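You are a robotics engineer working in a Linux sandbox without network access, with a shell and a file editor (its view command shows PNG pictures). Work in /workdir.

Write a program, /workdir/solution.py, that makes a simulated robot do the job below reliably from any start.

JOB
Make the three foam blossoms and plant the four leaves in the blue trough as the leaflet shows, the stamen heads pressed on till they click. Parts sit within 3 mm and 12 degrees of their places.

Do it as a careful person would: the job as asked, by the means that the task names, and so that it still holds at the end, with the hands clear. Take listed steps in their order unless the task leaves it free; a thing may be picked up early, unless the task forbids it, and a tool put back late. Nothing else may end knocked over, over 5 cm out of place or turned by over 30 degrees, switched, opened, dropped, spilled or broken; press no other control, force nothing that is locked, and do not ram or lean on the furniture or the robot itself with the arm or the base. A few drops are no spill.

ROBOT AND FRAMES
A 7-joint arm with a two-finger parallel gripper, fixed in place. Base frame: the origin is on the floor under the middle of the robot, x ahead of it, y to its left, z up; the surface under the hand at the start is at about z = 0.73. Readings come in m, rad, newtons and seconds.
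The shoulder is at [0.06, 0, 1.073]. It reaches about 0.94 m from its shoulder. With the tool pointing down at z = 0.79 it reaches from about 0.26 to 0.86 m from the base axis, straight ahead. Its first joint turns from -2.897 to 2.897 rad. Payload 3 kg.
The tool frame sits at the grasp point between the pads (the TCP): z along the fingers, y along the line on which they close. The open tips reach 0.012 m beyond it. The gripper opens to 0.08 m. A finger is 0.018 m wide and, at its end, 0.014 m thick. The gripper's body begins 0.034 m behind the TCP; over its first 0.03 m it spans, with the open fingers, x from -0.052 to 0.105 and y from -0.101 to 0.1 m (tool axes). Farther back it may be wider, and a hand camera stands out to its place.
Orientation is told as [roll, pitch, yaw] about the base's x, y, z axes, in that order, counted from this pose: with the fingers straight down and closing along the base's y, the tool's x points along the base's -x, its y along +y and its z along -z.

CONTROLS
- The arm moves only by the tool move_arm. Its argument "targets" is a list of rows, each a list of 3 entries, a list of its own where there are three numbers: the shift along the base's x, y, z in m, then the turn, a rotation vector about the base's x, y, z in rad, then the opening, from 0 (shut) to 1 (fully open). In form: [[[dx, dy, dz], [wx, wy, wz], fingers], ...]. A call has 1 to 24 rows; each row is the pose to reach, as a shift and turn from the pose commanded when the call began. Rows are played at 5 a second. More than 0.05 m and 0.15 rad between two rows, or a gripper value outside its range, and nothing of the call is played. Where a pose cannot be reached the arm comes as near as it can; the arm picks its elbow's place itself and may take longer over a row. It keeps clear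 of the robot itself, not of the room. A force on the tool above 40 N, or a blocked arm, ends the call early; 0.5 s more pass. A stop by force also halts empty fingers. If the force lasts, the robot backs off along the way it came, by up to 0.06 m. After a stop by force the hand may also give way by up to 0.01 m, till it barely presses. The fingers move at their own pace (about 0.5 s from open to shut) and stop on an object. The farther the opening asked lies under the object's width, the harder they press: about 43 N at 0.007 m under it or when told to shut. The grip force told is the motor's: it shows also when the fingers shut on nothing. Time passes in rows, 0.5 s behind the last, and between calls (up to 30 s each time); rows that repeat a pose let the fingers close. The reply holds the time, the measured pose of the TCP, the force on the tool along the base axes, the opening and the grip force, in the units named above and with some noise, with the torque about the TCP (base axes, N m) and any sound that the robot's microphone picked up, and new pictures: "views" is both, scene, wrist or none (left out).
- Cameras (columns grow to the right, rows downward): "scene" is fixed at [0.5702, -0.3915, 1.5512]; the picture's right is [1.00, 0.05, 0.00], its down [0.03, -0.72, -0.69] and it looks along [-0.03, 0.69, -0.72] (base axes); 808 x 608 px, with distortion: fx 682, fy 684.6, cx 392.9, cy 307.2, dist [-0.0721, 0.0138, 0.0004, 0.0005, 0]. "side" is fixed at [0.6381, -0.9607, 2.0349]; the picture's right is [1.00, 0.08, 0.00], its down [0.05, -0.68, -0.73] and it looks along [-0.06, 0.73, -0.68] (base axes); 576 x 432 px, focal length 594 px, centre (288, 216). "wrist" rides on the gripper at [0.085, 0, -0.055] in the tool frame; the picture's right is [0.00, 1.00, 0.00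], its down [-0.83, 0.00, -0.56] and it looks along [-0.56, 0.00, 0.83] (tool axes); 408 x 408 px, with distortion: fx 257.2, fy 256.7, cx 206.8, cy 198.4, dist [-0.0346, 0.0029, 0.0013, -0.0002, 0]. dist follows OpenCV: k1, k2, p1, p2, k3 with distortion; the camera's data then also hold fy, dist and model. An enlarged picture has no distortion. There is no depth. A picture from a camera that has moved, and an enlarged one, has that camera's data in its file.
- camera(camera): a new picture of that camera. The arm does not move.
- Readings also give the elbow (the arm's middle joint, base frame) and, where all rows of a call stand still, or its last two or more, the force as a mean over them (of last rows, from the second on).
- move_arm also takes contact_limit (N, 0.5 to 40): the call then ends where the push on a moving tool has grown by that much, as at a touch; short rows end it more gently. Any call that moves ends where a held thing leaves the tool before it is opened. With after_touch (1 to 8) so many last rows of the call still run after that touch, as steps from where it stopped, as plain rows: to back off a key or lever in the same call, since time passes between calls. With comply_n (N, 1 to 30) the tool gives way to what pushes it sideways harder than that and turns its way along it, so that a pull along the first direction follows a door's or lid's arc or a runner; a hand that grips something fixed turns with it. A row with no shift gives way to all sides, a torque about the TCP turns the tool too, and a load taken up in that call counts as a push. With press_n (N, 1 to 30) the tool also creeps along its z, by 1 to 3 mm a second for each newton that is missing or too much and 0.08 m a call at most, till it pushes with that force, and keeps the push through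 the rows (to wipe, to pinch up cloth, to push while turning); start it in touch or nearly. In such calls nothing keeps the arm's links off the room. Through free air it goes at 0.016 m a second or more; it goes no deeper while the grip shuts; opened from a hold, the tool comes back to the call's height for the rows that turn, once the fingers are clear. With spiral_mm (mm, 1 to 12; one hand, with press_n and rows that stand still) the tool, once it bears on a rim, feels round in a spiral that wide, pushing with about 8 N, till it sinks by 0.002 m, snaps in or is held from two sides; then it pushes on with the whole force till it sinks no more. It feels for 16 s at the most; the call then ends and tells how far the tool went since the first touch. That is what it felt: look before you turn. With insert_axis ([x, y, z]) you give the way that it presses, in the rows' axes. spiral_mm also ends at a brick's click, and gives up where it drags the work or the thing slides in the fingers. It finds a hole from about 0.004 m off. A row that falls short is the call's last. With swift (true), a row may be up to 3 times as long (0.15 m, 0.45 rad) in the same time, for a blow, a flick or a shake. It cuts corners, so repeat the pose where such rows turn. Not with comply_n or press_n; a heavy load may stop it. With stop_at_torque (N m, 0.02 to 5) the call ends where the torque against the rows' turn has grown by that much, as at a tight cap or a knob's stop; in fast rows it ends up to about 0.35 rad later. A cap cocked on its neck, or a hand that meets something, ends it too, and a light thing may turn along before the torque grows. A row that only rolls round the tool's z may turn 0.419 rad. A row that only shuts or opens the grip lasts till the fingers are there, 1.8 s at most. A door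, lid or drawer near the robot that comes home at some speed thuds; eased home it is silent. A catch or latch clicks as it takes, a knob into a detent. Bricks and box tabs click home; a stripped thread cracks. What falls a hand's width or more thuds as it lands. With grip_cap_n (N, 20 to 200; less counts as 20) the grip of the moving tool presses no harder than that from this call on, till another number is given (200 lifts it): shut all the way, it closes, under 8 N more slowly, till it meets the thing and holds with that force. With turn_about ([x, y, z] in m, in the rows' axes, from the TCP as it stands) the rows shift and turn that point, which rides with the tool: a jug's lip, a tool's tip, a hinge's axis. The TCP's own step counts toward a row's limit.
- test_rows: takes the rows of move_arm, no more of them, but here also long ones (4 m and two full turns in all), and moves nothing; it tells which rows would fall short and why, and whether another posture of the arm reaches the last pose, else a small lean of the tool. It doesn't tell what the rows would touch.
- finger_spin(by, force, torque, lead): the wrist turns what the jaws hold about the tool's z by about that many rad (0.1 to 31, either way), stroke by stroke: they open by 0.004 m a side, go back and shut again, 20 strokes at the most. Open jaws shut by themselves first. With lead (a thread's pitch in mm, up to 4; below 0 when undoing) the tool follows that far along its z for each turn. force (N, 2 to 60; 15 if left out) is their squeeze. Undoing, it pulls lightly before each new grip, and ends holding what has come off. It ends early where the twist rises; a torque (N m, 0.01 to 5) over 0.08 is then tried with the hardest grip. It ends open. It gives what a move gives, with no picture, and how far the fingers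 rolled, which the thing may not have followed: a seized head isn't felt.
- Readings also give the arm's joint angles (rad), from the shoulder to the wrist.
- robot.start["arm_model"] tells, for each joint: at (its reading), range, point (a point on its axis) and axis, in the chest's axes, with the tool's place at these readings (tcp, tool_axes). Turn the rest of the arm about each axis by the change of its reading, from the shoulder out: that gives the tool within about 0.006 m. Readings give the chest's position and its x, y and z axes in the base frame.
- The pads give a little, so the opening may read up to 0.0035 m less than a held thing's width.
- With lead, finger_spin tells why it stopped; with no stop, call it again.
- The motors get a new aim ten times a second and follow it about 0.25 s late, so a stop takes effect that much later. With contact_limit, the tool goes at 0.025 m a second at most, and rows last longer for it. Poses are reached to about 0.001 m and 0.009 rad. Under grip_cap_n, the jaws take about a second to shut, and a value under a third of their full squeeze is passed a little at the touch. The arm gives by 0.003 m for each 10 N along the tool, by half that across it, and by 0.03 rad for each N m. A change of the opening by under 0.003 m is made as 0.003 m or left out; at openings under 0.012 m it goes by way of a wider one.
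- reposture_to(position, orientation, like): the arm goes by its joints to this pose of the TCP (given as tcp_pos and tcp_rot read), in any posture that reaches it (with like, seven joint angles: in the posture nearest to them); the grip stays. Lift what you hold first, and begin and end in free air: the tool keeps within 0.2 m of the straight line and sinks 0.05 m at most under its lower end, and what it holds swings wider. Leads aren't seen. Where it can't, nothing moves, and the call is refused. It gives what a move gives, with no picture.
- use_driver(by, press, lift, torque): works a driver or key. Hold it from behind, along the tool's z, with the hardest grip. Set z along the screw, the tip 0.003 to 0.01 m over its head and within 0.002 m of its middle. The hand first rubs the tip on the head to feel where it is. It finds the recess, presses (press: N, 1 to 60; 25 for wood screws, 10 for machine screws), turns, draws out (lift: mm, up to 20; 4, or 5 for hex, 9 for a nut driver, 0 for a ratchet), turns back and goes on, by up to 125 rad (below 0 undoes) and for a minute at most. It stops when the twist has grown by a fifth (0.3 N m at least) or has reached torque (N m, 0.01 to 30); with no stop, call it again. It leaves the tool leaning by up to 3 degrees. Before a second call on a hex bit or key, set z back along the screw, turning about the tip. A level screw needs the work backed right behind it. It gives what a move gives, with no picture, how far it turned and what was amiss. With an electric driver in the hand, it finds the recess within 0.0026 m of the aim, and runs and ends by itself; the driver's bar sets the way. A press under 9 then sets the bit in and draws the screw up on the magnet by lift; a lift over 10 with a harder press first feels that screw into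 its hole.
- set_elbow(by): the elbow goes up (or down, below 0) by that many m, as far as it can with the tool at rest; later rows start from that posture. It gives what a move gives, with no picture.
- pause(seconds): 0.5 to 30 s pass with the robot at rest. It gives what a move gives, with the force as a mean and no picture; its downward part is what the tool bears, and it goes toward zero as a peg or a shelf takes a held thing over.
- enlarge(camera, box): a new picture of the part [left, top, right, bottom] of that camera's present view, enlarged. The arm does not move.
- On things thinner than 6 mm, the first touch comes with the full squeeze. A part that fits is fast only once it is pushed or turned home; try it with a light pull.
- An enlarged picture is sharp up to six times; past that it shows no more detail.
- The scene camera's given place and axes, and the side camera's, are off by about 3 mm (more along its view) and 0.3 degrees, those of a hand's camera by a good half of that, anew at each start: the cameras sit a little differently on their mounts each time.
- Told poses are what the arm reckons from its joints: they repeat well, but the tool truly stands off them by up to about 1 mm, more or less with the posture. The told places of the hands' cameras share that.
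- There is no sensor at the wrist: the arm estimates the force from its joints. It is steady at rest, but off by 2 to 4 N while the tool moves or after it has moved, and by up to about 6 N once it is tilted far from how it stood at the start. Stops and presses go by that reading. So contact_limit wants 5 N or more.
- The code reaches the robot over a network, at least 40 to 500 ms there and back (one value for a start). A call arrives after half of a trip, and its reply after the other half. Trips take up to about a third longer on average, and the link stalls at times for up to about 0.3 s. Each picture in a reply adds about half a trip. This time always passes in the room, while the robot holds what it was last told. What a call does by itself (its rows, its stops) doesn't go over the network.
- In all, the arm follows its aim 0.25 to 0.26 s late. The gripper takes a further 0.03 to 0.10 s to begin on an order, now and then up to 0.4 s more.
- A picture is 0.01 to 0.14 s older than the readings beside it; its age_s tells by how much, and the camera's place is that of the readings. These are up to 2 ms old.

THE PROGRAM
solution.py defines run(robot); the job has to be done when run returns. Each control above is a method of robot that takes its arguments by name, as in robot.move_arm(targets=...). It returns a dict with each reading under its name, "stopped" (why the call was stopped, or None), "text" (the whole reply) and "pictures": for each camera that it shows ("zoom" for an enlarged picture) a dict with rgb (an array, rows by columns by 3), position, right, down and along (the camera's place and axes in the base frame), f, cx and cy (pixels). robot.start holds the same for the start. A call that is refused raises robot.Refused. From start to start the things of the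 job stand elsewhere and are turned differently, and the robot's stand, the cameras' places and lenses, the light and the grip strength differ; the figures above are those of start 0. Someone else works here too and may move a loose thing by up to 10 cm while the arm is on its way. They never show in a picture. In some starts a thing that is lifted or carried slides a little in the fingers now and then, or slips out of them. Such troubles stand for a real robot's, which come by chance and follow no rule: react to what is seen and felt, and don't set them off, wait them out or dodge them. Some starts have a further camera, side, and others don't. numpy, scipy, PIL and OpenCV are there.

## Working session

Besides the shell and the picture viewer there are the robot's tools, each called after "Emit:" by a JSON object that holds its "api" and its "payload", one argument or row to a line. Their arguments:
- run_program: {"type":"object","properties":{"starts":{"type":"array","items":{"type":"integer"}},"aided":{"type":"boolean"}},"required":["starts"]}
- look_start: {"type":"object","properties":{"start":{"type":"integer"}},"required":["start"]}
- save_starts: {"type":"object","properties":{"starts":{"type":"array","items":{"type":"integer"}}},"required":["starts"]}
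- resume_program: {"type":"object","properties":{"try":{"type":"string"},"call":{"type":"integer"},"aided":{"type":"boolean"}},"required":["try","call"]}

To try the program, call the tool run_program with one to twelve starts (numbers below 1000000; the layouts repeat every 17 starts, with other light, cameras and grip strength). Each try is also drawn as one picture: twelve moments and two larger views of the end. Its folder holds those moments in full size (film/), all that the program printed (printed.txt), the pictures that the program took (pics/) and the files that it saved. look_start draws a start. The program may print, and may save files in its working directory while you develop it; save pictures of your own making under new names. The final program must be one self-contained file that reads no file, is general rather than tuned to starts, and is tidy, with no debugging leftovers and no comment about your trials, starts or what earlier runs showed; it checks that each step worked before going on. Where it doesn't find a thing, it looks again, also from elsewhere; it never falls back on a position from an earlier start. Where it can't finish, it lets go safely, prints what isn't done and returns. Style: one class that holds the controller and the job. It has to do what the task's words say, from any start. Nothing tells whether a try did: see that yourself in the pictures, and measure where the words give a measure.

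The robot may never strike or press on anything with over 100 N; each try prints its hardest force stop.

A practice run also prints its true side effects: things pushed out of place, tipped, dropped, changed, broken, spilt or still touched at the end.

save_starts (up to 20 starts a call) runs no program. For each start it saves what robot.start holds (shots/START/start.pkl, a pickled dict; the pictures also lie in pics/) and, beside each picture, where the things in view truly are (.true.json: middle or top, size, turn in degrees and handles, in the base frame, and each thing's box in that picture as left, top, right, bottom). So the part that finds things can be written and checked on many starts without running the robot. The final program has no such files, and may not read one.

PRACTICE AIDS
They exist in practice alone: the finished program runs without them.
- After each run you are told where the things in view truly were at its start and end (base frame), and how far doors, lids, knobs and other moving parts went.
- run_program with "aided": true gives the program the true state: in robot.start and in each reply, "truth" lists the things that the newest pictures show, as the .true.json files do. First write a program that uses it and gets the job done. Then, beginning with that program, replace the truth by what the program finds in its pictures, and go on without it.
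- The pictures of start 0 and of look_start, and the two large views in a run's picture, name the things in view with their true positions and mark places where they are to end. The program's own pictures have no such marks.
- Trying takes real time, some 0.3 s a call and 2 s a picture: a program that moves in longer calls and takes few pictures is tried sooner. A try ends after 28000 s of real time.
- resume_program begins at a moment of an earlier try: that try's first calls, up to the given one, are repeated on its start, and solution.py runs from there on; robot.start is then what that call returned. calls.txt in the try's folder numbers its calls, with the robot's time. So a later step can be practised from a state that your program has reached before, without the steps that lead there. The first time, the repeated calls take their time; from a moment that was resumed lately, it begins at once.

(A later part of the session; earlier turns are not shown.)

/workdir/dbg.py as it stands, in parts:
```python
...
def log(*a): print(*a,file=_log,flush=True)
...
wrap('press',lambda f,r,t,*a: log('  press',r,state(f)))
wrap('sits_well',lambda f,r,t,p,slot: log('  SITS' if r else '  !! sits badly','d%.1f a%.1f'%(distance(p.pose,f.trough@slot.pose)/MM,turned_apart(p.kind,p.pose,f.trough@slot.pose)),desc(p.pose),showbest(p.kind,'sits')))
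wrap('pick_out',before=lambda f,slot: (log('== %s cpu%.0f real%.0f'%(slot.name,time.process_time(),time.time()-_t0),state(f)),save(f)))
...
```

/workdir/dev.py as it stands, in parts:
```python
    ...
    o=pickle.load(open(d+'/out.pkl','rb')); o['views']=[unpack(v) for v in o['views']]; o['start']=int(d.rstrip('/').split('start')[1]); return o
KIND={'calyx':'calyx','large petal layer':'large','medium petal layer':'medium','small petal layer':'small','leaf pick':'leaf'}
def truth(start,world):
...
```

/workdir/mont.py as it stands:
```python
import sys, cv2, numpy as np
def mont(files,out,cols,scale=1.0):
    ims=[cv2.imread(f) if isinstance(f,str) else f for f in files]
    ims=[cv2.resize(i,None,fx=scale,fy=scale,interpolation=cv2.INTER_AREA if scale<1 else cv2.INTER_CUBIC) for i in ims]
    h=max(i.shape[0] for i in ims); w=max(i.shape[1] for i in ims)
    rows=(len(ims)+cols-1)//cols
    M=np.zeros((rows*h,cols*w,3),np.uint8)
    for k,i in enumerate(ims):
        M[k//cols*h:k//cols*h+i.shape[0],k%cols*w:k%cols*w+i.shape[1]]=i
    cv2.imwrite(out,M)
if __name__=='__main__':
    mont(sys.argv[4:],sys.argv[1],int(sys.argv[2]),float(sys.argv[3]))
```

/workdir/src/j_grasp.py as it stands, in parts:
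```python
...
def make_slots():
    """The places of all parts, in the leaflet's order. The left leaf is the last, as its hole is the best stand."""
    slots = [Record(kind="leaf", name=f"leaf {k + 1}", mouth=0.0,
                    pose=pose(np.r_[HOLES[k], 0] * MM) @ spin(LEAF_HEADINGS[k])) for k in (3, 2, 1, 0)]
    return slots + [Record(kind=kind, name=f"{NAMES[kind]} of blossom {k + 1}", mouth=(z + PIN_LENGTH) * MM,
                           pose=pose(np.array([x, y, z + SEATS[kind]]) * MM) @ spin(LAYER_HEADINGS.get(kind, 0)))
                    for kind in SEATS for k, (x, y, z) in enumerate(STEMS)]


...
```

```bash
cd /workdir && cat > ev.sh <<'E'
# events per slot: ev.sh RUN
python3 - "$@" <<'P'
import sys,re
for run in sys.argv[1:]:
    out=[];cur=None
    for l in open('runs/%s/log.txt'%run):
        if l.startswith('=='):
            n=re.sub(r' cpu.*','',l[3:].strip()); n=n.replace(' petal layer','').replace(' of blossom ','').replace('stamen ','').replace(' ','')
            if n!=cur: out.append('\n  '*(n[-1] in '1' and n[:4]!='leaf' or n=='leaf4')+' '+n+'#'+re.search(r'#(\d+)',l)[1]+':'); cur=n
            else: out.append(',')
        elif l.startswith(' plan'): out.append({'home':'H','stand':'S','rest':'R'}[re.search(r'-> (\w+)',l)[1]])
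        elif 'hover' in l and '!!' not in l: out.append(l.split()[1][0])
        elif 'lower False' in l: out.append('m')
        elif 'press False' in l: out.append('(noclick)')
        elif 'SITS' in l: out.append('='+re.search(r'd([\d.]+)',l)[1]+'/'+re.search(r' a(\d+)',l)[1])
        elif 'sits badly' in l: out.append('(bad '+re.search(r' d([\d.]+)',l)[1]+'/'+re.search(r' a(\d+)',l)[1]+')')
        elif '!!' in l: out.append('['+re.sub(r'the (leaf|calyx|stamen head|\w+ petal layer)','',' '.join(l.split('|')[0].split()[2:])).strip()[:22]+']')
        elif 'TROUGH' in l: out.append('T')
        elif 'thud' in l: out.append('*')
        elif 'REFUSED' in l: out.append('?')
        elif l.startswith('survey'): out.append('V')
        elif l.startswith('GAVE') or l.startswith('END'): out.append(' '+l.strip()[:22])
    print(run,''.join(out))
P
E
sh ev.sh 032_start1 032_start12 032_start16
```

```text
032_start1 V
   leaf4#90:Hh=0.7/5 leaf3#130:Ss,Hh=0.3/6 leaf2#218:Rr,Ssmsms,Hs,Hh=0.9/5 leaf1#406:Ss,Hh=0.7/6
   calyx1#487:Hh=1.1/2 calyx2#530:Hh=1.2/0 calyx3#559:Hh=1.2/0
   large1#587:Hh=0.5/0 large2#618:Hh=1.1/1 large3#646:Hh=0.5/1
   medium1#680:Hh=0.2/0 medium2#710:Hh=0.7/0 medium3#750:H[is not in the fingers],Hh=0.1/1
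   small1#809:Hh=0.3/0 small2#836:Hh=2.0/0 small3#868:Hh=2.1/1
   head1#901:Hh(noclick)=1.2/0,H[is not in the fingers],H[is not in the fingers],[no way to take],H[is not in the fingers]*,[no way to take],[no way to take],[no way to take],[no way to take],[no way to take],[no way to take],[no way to take],[no way to take],[no way to take] GAVE UP the stamen hea END 16 #1211 t1656 tcp
032_start12 V
   leaf4#85:Hh=0.6/5 leaf3#122:Ssms,Hh=0.6/5 leaf2#231:Ssms,Hh=0.6/7 leaf1#330:Hh=1.4/5
   calyx1#380:Hh=0.8/0 calyx2#429:Hh=0.7/1 calyx3#472:Hh=0.2/6
   large1#510:Hh=1.1/0 large2#551:Hh=0.6/1 large3#582:Hh=0.6/1
   medium1#617:Hh=0.7/0 medium2#648:Hh=0.7/1 medium3#693:Hh=0.4/0
   small1#733:Hh=1.2/3 small2#762:Hh=0.8/1 small3#793:Hh=0.3/2
   head1#825:Hh=0.9/1 head2#875:Hhmhm[no way to set  down],Hh=0.9/1 head3#994:Hr,Hhmhmhmhm,Hh[can't be made out in t],Hh[can't be made out in t],H[is not in the fingers]V,Hh[can't be made out in t],Hh[can't be made out in t],Hh[can't be made out in t],Hh=0.7/1 END 19 #1474 t1788 tcp
032_start16 V
   leaf4#80:Hs,Hh=1.0/4 leaf3#160:Hhmhmhmhm,Ss,Hs,Hhmhmhmhm,Ss,Ssmsmsmsm,S?r,Ss,Hh=0.6/8 leaf2#659:Ssms,Ss,Hh=0.8/7 leaf1#810:Hh=1.5/5
   calyx1#856:Hh=1.4/2 calyx2#887:Hh=0.5/0 calyx3#918:Hh=0.8/0
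   large1#960:Hhmh=1.5/0 large2#1003:Hh=0.9/1 large3#1030:Hh=1.2/3
   medium1#1111:Hh=0.7/0 medium2#1157:HTh=0.2/0 medium3#1210:Hh=0.6/1
   small1#1251:Hh=0.4/0 small2#1296:Hh=1.3/0 small3#1334:Hhmh[can't be made out in t],VHh=0.5/0
   head1#1478:Hh(noclick)(bad 1.3/1),HThm[the trough was lost fr],H??????hm??????[can't be made out in t],H???[the trough was lost fr],H[the trough was lost fr],H??[the arm was stopped on],H[no free way],H[the trough was lost fr],H[the trough was lost fr],H[the trough was lost fr],HThmhmhmhm,Hhmhmhmhm,Hhm?[can't be made out in t],H?[can't be made out in t] GAVE UP the stamen hea END 16 #2516 t3329 tcp
```

View /workdir/runs/032_start12/film.png

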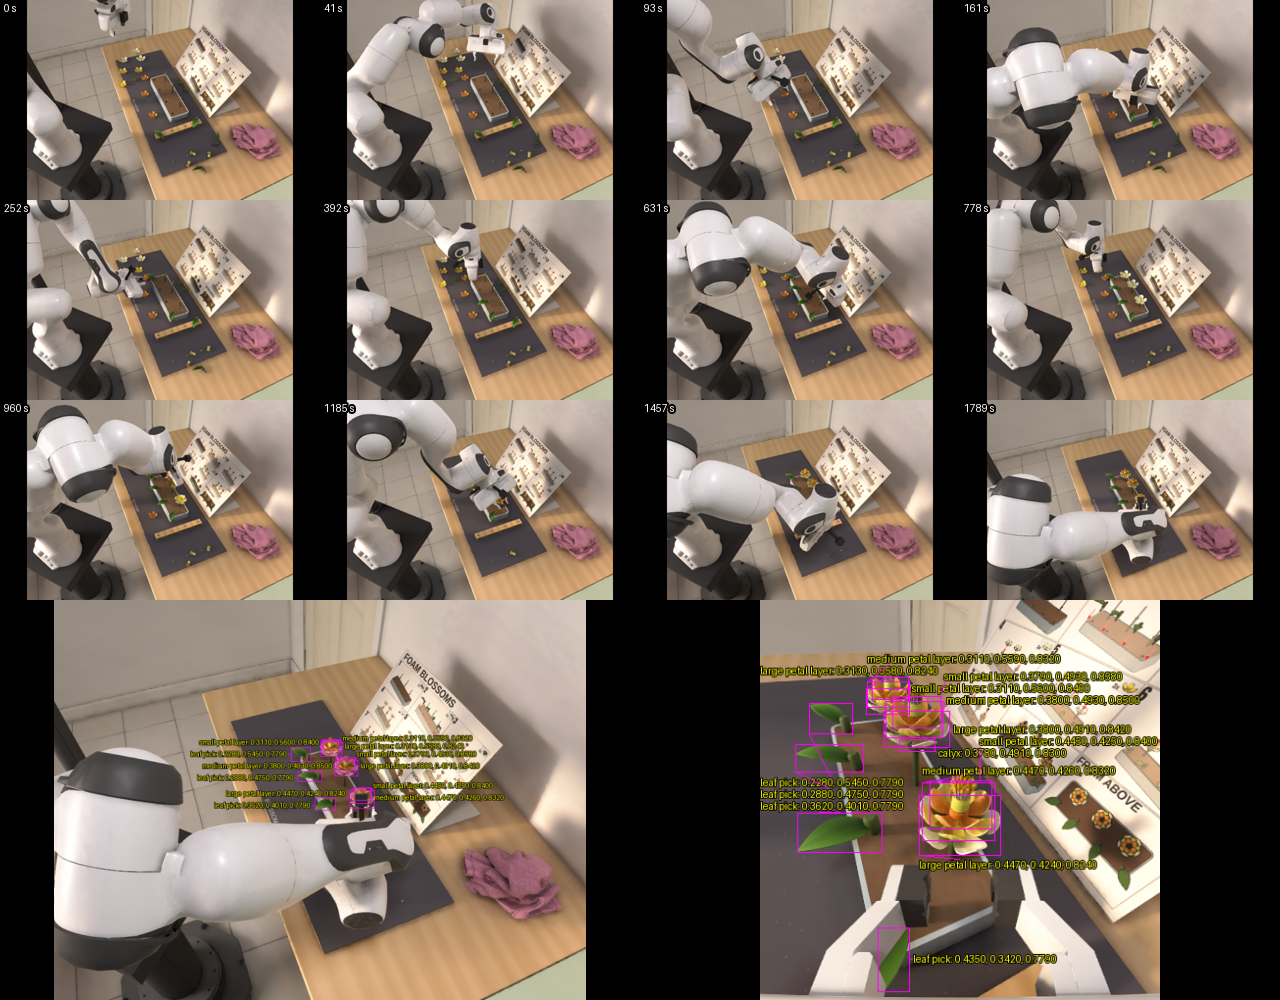

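```bash
cd /workdir && cat > seg.sh <<'E'
# seg.sh RUN fromcall nlines
awk -v n=$2 '{ if (!on && $1=="==" && match($0,/#[0-9]+/) && substr($0,RSTART+1,RLENGTH-1)+0>=n) on=1; if (on) print }' runs/$1/log.txt | grep -v '^ look\|^  hover\|^  recovered' | sed -e 's/ cpu[0-9]* real[0-9]*//; s/  */ /g; s/\[ /[/g; s/stopped in row//; s/; the commanded.*//; s/the force on the tool changed by as much as was asked/touch/; s/ t[0-9]* tcp\[[^]]*\]//; s/ sq-*0.00//' | head -${3:-40} | cut -c1-170
E
sh seg.sh 032_start1 901 14; echo; sh seg.sh 032_start16 1478 22; echo; sh seg.sh 032_start12 825 36
```

```text
== stamen head of blossom 1 #901 ln1 w50.2 g0.1 F[-0.8 2. 0.1]
 plan 0.7s xyz[260.1 -63.6 -34.1] yaw98.5 tilt83.2 -> home xyz[-95. 22. 64.1] yaw-140.0 tilt0.0 c2.5 G [3.4 -5.9 22.6] th60 ln23 w17
 held moved2.4 [-16.9 0.3 17.6] xyz[260.4 -63.3 11. ] yaw104.5 tilt88.7 fit0.70 n25 d129 #923 ln23 w16.5 g19.2 F[-0.6 -0.4 -0.1]
 held moved7.6 [-22.2 0.1 17.1] xyz[-97.2 22. 75. ] yaw-125.9 tilt9.2 fit0.83 n7 d130 #929 ln65 w16.2 g18.1 F[-1.6 2. 2.5]
 held moved8.0 [-20.9 1.9 22. ] xyz[-90.1 20.9 79.1] yaw-115.7 tilt11.5 fit0.86 n8 d131 #934 ln74 w16.2 g17.9 F[-2. -0.4 0.5]
 held moved5.0 [-25.4 2. 22.2] xyz[-96.9 22. 75.6] yaw-121.3 tilt2.5 fit0.85 n7 d132 #939 ln63 w15.9 g18.4 F[-0.4 0.2 -0.2]
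 held moved5.8 [-22.5 0.8 24.8] xyz[-91.1 22.8 81. ] yaw-114.0 tilt5.5 fit0.86 n3 d133 #942 ln65 w15.9 g18.0 F[-0.6 1.2 -0.1]
 held moved4.4 [-24.2 0.1 22.6] xyz[-97.3 22.6 79.2] yaw-124.7 tilt5.0 fit0.79 n25 d134 #947 ln62 w15.9 g18.5 F[-2.5 0.2 -1.7]
 held moved3.6 [-26.4 -0.2 20.7] xyz[-97.8 22.3 77.9] yaw-119.8 tilt3.4 fit0.81 n2 d135 #952 ln66 w15.9 g18.7 F[-0.1 1.7 -0.4]
 slack [0.2 -0.3 0.1] fit0.99
 held moved2.6 [-27.1 -1.2 19.7] xyz[-96.7 22.2 66. ] yaw-118.5 tilt4.9 fit0.78 n1 d136 #958 ln69 w15.9 g18.2 F[-3.2 0.4 1.3]
 lower True #959 ln70 w15.9 g18.1 F[-2. 1.1 0.6]
 press False #965 ln70 w15.9 g18.3 F[-2.3 0.5 0.7]
 slack [0.2 -0.4 0.1] fit0.98

== stamen head of blossom 1 #1478 ln2 w50.0 g0.1 F[0.7 -0.4 -0.2]
 plan 0.4s xyz[287. 55. -34.] yaw24.8 tilt81.6 -> home xyz[-94.9 21.1 64.1] yaw20.5 tilt0.0 c5.9 G [-10.5 3.8 16.7] th80 ln14 w17
 held moved0.9 [-14.6 0.5 14.1] xyz[286.7 54.3 10.7] yaw17.4 tilt82.3 fit0.76 n25 d228 #1503 ln14 w16.6 g3.9 F[1. 0.4 -0.1]
 held moved1.1 [-14.4 0.5 14.3] xyz[-94.5 20.5 79.5] yaw63.6 tilt2.5 fit0.78 n25 d229 #1509 ln80 w16.6 g3.4 F[0.4 -0.1 1. ]
 slack [0.1 -0.3 0. ] fit1.00
 held moved1.1 [-14.3 0.4 14.4] xyz[-95.2 21. 66.2] yaw56.6 tilt2.2 fit0.80 n1 d230 #1513 ln78 w16.6 g3.2 F[0.8 -0. 0.6]
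 lower True #1514 ln78 w16.6 g3.5 F[1.1 -0.1 1.9]
 stop 1522  3: the held thing left the tool
 press False #1525 ln79 w15.5 g0.6 F[0.7 -3. 13.7]
 NO SLACK [0.5 -1.2 -0. ] fit0.30 n1 d231
 !! sits badly d1.3 a1.8 xyz[-93.8 20.7 63.1] yaw1.3 tilt1.8 fit0.26 n2 d232
== stamen head of blossom 1 #1529 ln78 w25.6 g0.0 F[1.6 0.3 1.8]
 plan 0.6s xyz[400.8 -59.7 -39.6] yaw52.0 tilt85.8 -> home xyz[-94.9 21.1 64.1] yaw60.5 tilt0.0 c2.6 G [-2.9 8. 16.7] th80 ln6 w17
 held moved1.0 [-14.4 0.1 11. ] xyz[401.1 -60.4 4.6] yaw53.5 tilt85.3 fit0.84 n1 d238 #1561 ln6 w17.3 g5.9 F[-0.8 2.1 -0.4]
 held moved0.7 [-14.4 0.1 11.2] xyz[-94.7 21.2 80.3] yaw139.4 tilt2.1 fit0.79 n1 d239 #1568 ln79 w17.3 g5.3 F[2.5 0.9 1.1]
 NO SLACK [0.3 0. 0. ] fit0.20 n1 d240
 TROUGH xyz[15.7 -8.3 0. ] yaw4.3 tilt0.0
 held moved0.1 [-14.3 0.1 11.2] xyz[-80. 6. 79.6] yaw104.4 tilt0.2 fit0.80 n25 d241 #1581 ln78 w16.9 g5.6 F[0.9 0.4 2.1]
 NO SLACK [15.6 -8.2 -0. ] fit0.42 n1 d242
 stop 1587  3: touch
 held moved0.1 [-14.3 0.1 11.2] xyz[-80.7 5.9 80.3] yaw103.6 tilt0.1 fit0.82 n25 d243 #1589 ln78 w16.9 g5.4 F[1.3 0.9 1.3]
 lower False #1589 ln78 w16.9 g5.4 F[1.3 0.9 1.3]

== stamen head of blossom 1 #825 ln10 w50.5 g0.1 F[-0.4 0.3 -1.8]
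 plan 0.7s xyz[349.9 48.5 -34.1] yaw54.2 tilt84.9 -> home xyz[-95. 22. 64.1] yaw-80.0 tilt0.0 c3.1 G [7.4 -4.3 19.7] th80 ln8 w17
 held moved0.4 [-17.6 0.2 12.2] xyz[349.6 47.7 10.6] yaw52.2 tilt83.3 fit0.80 n1 d120 #853 ln8 w16.3 g20.1 F[-0.8 1.6 -0.4]
 held moved0.5 [-17.7 0.2 12.2] xyz[-95.1 22. 79.1] yaw-118.1 tilt0.3 fit0.80 n1 d121 #860 ln79 w16.3 g19.8 F[-1.5 -0.8 1.1]
 slack [-0.1 -0.4 -0.2] fit1.00
 held moved0.9 [-17.9 0.1 11.8] xyz[-94.9 21.1 65.2] yaw-118.5 tilt1.9 fit0.84 n1 d122 #864 ln79 w16.3 g19.9 F[-1.6 -0.5 3. ]
 lower True #865 ln79 w16.3 g20.0 F[-2.2 -2.2 5.2]
 SOUND 870 ['heard: snap']
 press True #871 ln79 w16.3 g20.5 F[-0.5 -3.5 5.6]
 slack [-0.2 -0.6 -0.3] fit0.98
 SITS d0.9 a1.3 xyz[-95.1 21.2 62.8] yaw-118.4 tilt1.3 fit0.86 n2 d123
== stamen head of blossom 2 #875 ln79 w25.5 g0.1 F[-0.2 -0.1 2.5]
 plan 1.0s xyz[364.5 -54.9 -33.9] yaw38.3 tilt84.8 -> home xyz[0. 22. 82.1] yaw100.0 tilt0.0 c2.0 G [-2.3 6.4 19.6] th60 ln26 w17
 held moved11.9 [-6.9 0.8 17.3] xyz[366.6 -60.3 7.2] yaw27.8 tilt61.4 fit0.76 n25 d126 #898 ln26 w16.3 g18.4 F[-1.5 -1.1 0. ]
 held moved2.5 [-7.2 0.1 16.9] xyz[-0.4 22.5 96.7] yaw67.6 tilt1.3 fit0.81 n1 d127 #904 ln36 w16.3 g18.5 F[0.4 -0.5 -0.9]
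 held moved3.4 [-7.2 2. 16.9] xyz[0.2 20.4 97.2] yaw74.6 tilt4.7 fit0.79 n1 d128 #909 ln36 w16.3 g19.2 F[-1.3 -1. 1.7]
 held moved1.5 [-7. 1.2 17.2] xyz[1.1 22.8 97. ] yaw59.8 tilt2.9 fit0.88 n1 d129 #914 ln35 w16.3 g19.0 F[-0.1 -0.3 1.2]
 slack [-0.2 -0.2 -0.1] fit0.99
 held moved5.1 [-9.6 0.9 16.6] xyz[-4.1 22.9 84. ] yaw60.5 tilt11.4 fit0.84 n2 d130 #918 ln36 w16.3 g19.0 F[-2.6 0.5 5.1]
 held moved1.8 [-9.3 1.1 17.1] xyz[-0.8 21.7 94.1] yaw55.7 tilt8.9 fit0.79 n1 d131 #920 ln37 w16.3 g18.8 F[-0.4 -0.6 0.1]
 lower False #920 ln37 w16.3 g18.8 F[-0.4 -0.6 0.1]
 held moved1.9 [-9.5 1.3 16.8] xyz[-0.6 21.9 96.5] yaw66.8 tilt1.6 fit0.83 n1 d132 #925 ln45 w16.3 g18.4 F[-0.6 0. 2.2]
 slack [-0.1 -0.2 -0.2] fit1.00
 held moved4.5 [-7. 1.7 17.1] xyz[0.5 21.3 85.9] yaw59.1 tilt9.5 fit0.81 n3 d133 #932 ln47 w16.0 g18.2 F[-2.4 0.3 4.8]
 held moved11.8 [-13.3 0.9 13.7] xyz[-3.9 22.6 95.7] yaw61.2 tilt12.3 fit0.84 n4 d134 #934 ln47 w16.0 g18.1 F[-0.1 1.1 -0. ]
 lower False #934 ln47 w16.0 g18.1 F[-0.1 1.1 -0. ]
 held moved6.6 [-13. 0.7 9.5] xyz[-2.8 20.3 99.3] yaw100.2 tilt11.2 fit0.83 n22 d135 #939 ln59 w16.0 g18.0 F[-1.8 -2.3 3.3]
 !! hover no way to set the stamen head down | #939 ln59 w16.0 g18.0 F[-1.8 -2.3 3.3] 
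== stamen head of blossom 2 #950 ln34 w25.1 g0.0 F[-1.2 1.9 -0.6]
 plan 0.6s xyz[262.9 34.8 -34.1] yaw39.1 tilt85.6 -> home xyz[0. 22. 82.1] yaw-80.0 tilt0.0 c2.9 G [6.5 5.5 16.7] th80 ln6 w17
 held moved1.1 [-14.6 0.2 11.2] xyz[262. 34.7 10.6] yaw42.4 tilt84.3 fit0.84 n1 d139 #971 ln6 w16.3 g19.8 F[-2.5 0.3 -1.4]
 held moved0.2 [-14.6 0.2 11.3] xyz[0.2 22.2 97.5] yaw-139.4 tilt0.4 fit0.81 n1 d140 #977 ln79 w16.3 g20.0 F[0.6 -2.9 3.5]
 slack [-0.1 0. -0. ] fit0.94
 held moved1.2 [-14.6 0.3 11.1] xyz[0.2 21.3 84.1] yaw-143.1 tilt3.9 fit0.84 n1 d141 #984 ln79 w16.3 g19.4 F[-2. -1.4 2.9]
 lower True #985 ln79 w16.3 g19.9 F[-0.8 -2.3 5.7]
 SOUND 989 ['heard: snap']
```

```bash
cd /workdir/runs && python ../mont.py ../v/a.png 4 0.9 032_start1/d129.jpg 032_start1/d130.jpg 032_start1/d133.jpg 032_start1/d137.jpg 032_start12/d120.jpg 032_start12/d126.jpg 032_start12/d130.jpg 032_start12/d134.jpg 032_start16/d229.jpg 032_start16/d230.jpg 032_start16/d231.jpg 032_start16/d240.jpg; grep -n "#15[12][0-9]" 032_start16/log.txt | cut -c1-60,100-220 | head
```

```text
402:  held moved1.1 [-14.3   0.4  14.4] xyz[-95.2  21.   66.30 #1513 t1923 tcp[-103.6   13.9   83.1] ln78 w16.6 g3.2 F[ 0.8 -0.   0.6]
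403:  lower True #1514 t1924 tcp[-103.3   13.4   82.3] ln78 
405:  press False #1525 t1938 tcp[-102.9   14.4   75.3] ln79
408:== stamen head of blossom 1 cpu260 real2439 #1529 t1943 .0 F[1.6 0.3 1.8]
```

View /workdir/v/a.png

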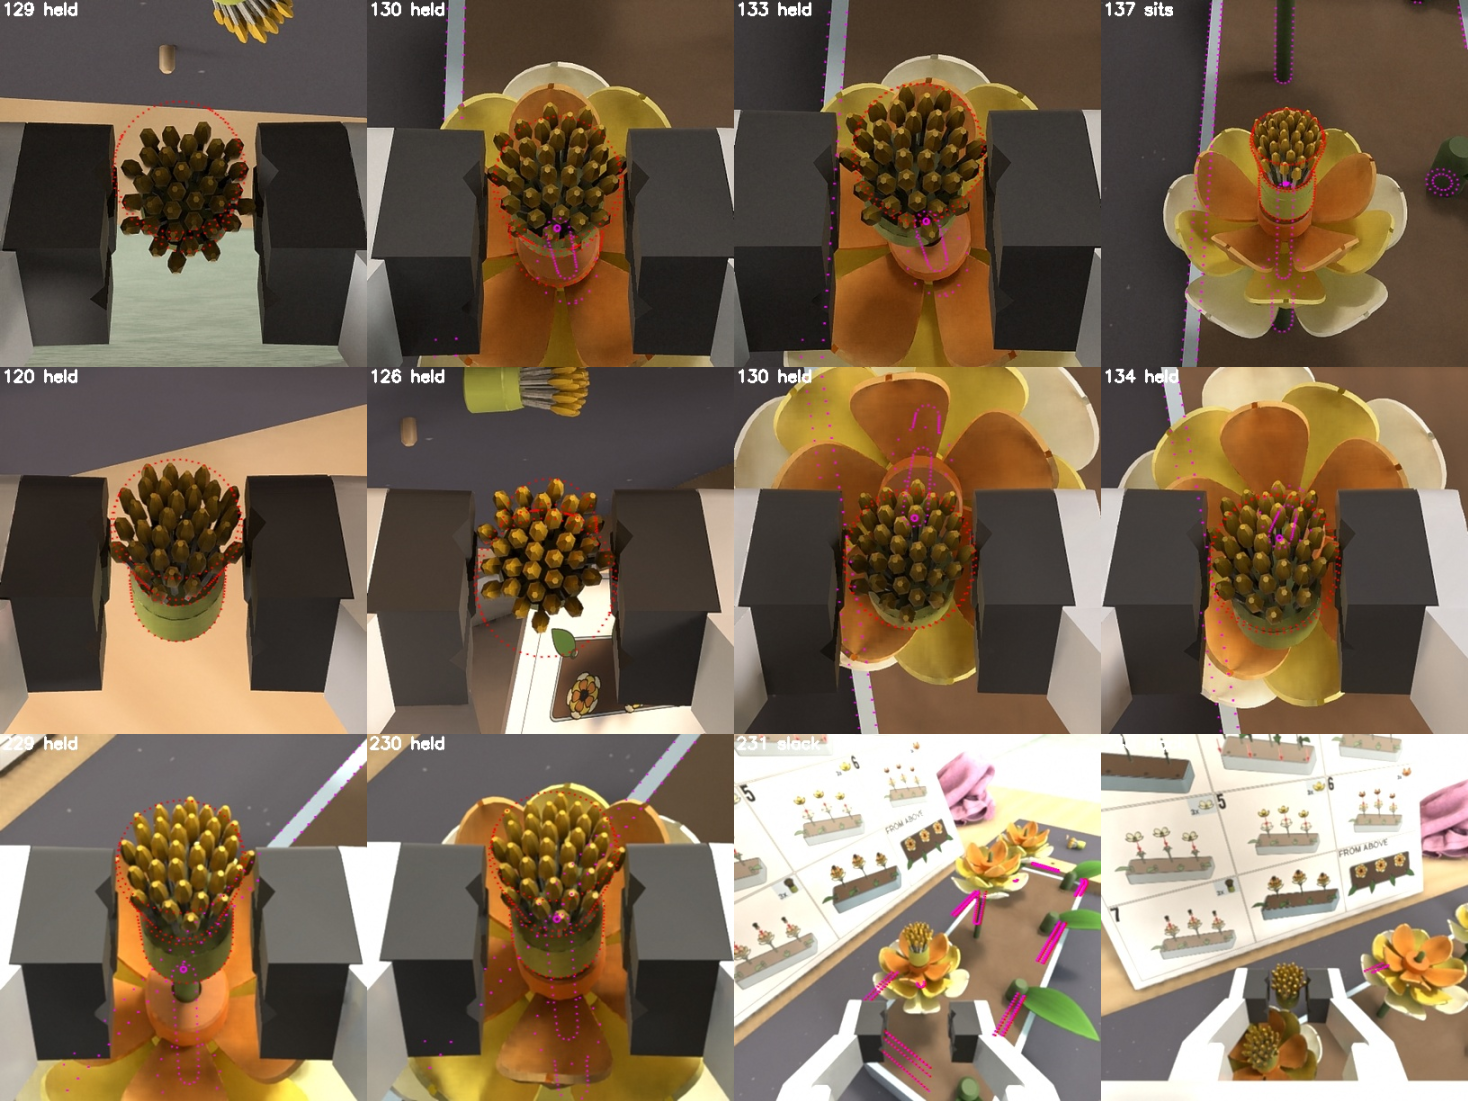

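```bash
cd /workdir
sh seg.sh 032_start16 160 22; sh seg.sh 032_start12 122 14
```

```text
== leaf 3 #160 ln3 w20.5 g0.1 F[-0.8 -0.3 0.1]
 plan 1.1s xyz[222.1 -137.8 -25.1] yaw-163.0 tilt29.7 -> home xyz[45. -30. 0.] yaw-75.0 tilt0.0 c2.6 G [-6.2 2.2 13. ] th0 ln30 w12
 held moved5.3 [5. -0.5 14.6] xyz[224.5 -138.1 18.9] yaw-176.3 tilt30.6 fit0.97 n4 sq0.37 d025 #182 ln30 w6.5 g22.3 F[0.8 0.4 0. ]
 held moved0.1 [4.9 -0.5 14.6] xyz[44.8 -29.9 25. ] yaw-74.8 tilt0.1 fit0.98 n2 sq0.37 d026 #188 ln4 w6.5 g22.0 F[0.3 -0. -0.6]
 slack [-0.3 0.4 0.4] fit0.97
 stop 193  5: touch
 held moved0.1 [5. -0.5 14.6] xyz[44.5 -29.5 25. ] yaw-74.8 tilt0.7 fit0.97 n2 sq0.37 d027 #195 ln4 w6.5 g21.6 F[-0.4 -0.4 -0.3]
 lower False #195 ln4 w6.5 g21.6 F[-0.4 -0.4 -0.3]
 held moved0.1 [5. -0.5 14.6] xyz[44.8 -29.7 26. ] yaw-75.3 tilt0.3 fit0.98 n2 sq0.37 d028 #198 ln3 w6.5 g21.8 F[-1.2 -0.4 -0.4]
 slack [-0.3 0.4 0.6] fit0.97
 stop 201  5: touch
 held moved0.2 [5.1 -0.5 14.5] xyz[44.9 -29.7 25.3] yaw-74.3 tilt0.5 fit0.97 n2 sq0.37 d029 #203 ln3 w6.5 g22.0 F[-0.1 -0.4 -0.4]
 lower False #203 ln3 w6.5 g22.0 F[-0.1 -0.4 -0.4]
 held moved0.1 [5.1 -0.5 14.5] xyz[44.6 -29.9 25.1] yaw-75.2 tilt0.3 fit0.98 n2 sq0.37 d030 #206 ln3 w6.5 g21.7 F[-1.5 -0.5 -0. ]
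 slack [-0.3 0.4 0.2] fit0.95
 stop 209  5: touch
 held moved0.1 [5.1 -0.5 14.5] xyz[44.9 -29.6 25.6] yaw-74.9 tilt0.2 fit0.97 n2 sq0.37 d031 #211 ln3 w6.5 g22.1 F[-0.4 0. 1. ]
 lower False #211 ln3 w6.5 g22.1 F[-0.4 0. 1. ]
 held moved0.1 [5.2 -0.5 14.5] xyz[45.6 -30.6 25.4] yaw-74.9 tilt0.1 fit0.97 n2 sq0.37 d032 #214 ln3 w6.5 g22.3 F[-0.9 -0.7 0.4]
 slack [-0.2 0.3 0.4] fit0.98
 stop 217  5: touch
 held moved0.1 [5.3 -0.4 14.5] xyz[44.8 -29.5 25.1] yaw-74.8 tilt0.1 fit0.97 n2 sq0.37 d033 #219 ln3 w6.5 g21.2 F[-0.4 0. -1.1]
== leaf 3 #122 ln10 w21.3 g0.0 F[-0.4 0.4 0.3]
 plan 0.8s xyz[329.4 95.3 -34.3] yaw167.9 tilt89.8 -> stand xyz[-125. -30. 8.2] yaw-160.0 tilt0.0 c7.7 G [2.9 8. 3.5] th80 ln10 w12
 held moved3.4 [-1.5 -0.5 7.4] xyz[329.3 96.4 12.2] yaw162.2 tilt93.7 fit0.79 n50 sq0.42 d020 #147 ln10 w6.1 g22.4 F[1.6 1.2 -2. ]
 held moved2.3 [-2. -0.1 8.2] xyz[-124.7 -27.3 23.5] yaw-164.7 tilt4.0 fit0.88 n12 sq0.42 d021 #154 ln79 w6.1 g22.9 F[-1.5 -1.3 2.9]
 held moved3.5 [-0.2 -0. 5.9] xyz[-125.4 -32.7 27.6] yaw-160.2 tilt2.2 fit0.88 n46 sq0.44 d022 #159 ln82 w6.1 g23.1 F[-0.9 -1.9 4.1]
 held moved4.9 [-1.7 0.1 9.9] xyz[272.3 -83.1 -27. ] yaw60.2 tilt90.5 fit0.93 n2 sq0.41 d023 #166 ln7 w6.1 g22.2 F[0.6 -0.6 2.5]
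 held moved0.9 [-2.1 0.1 10.2] xyz[-125.4 -27.8 24.5] yaw-161.0 tilt4.9 fit0.94 n2 sq0.39 d024 #174 ln79 w6.1 g22.1 F[0.4 -0.4 1.6]
 slack [-0.1 0. -0.2] fit0.97
 stop 177  4: touch
 held moved0.7 [-2.5 0.1 10.7] xyz[-125.6 -27.9 23.8] yaw-160.3 tilt4.9 fit0.95 n2 sq0.39 d025 #179 ln79 w6.1 g22.5 F[-0.4 -1.3 3.2]
 lower False #179 ln79 w6.1 g22.5 F[-0.4 -1.3 3.2]
 held moved0.1 [-2.5 0.1 10.7] xyz[-125.7 -27.8 24.6] yaw-159.7 tilt4.9 fit0.96 n2 sq0.39 d026 #182 ln79 w6.1 g22.5 F[1.1 -1.3 4.2]
 slack [-0.3 -0.1 -0.3] fit0.97
 held moved0.4 [-2.4 0.1 10.5] xyz[-124.9 -29.7 11.2] yaw-160.2 tilt5.2 fit0.93 n2 sq0.40 d027 #186 ln79 w6.1 g21.8 F[-1.1 0.6 3.1]
```

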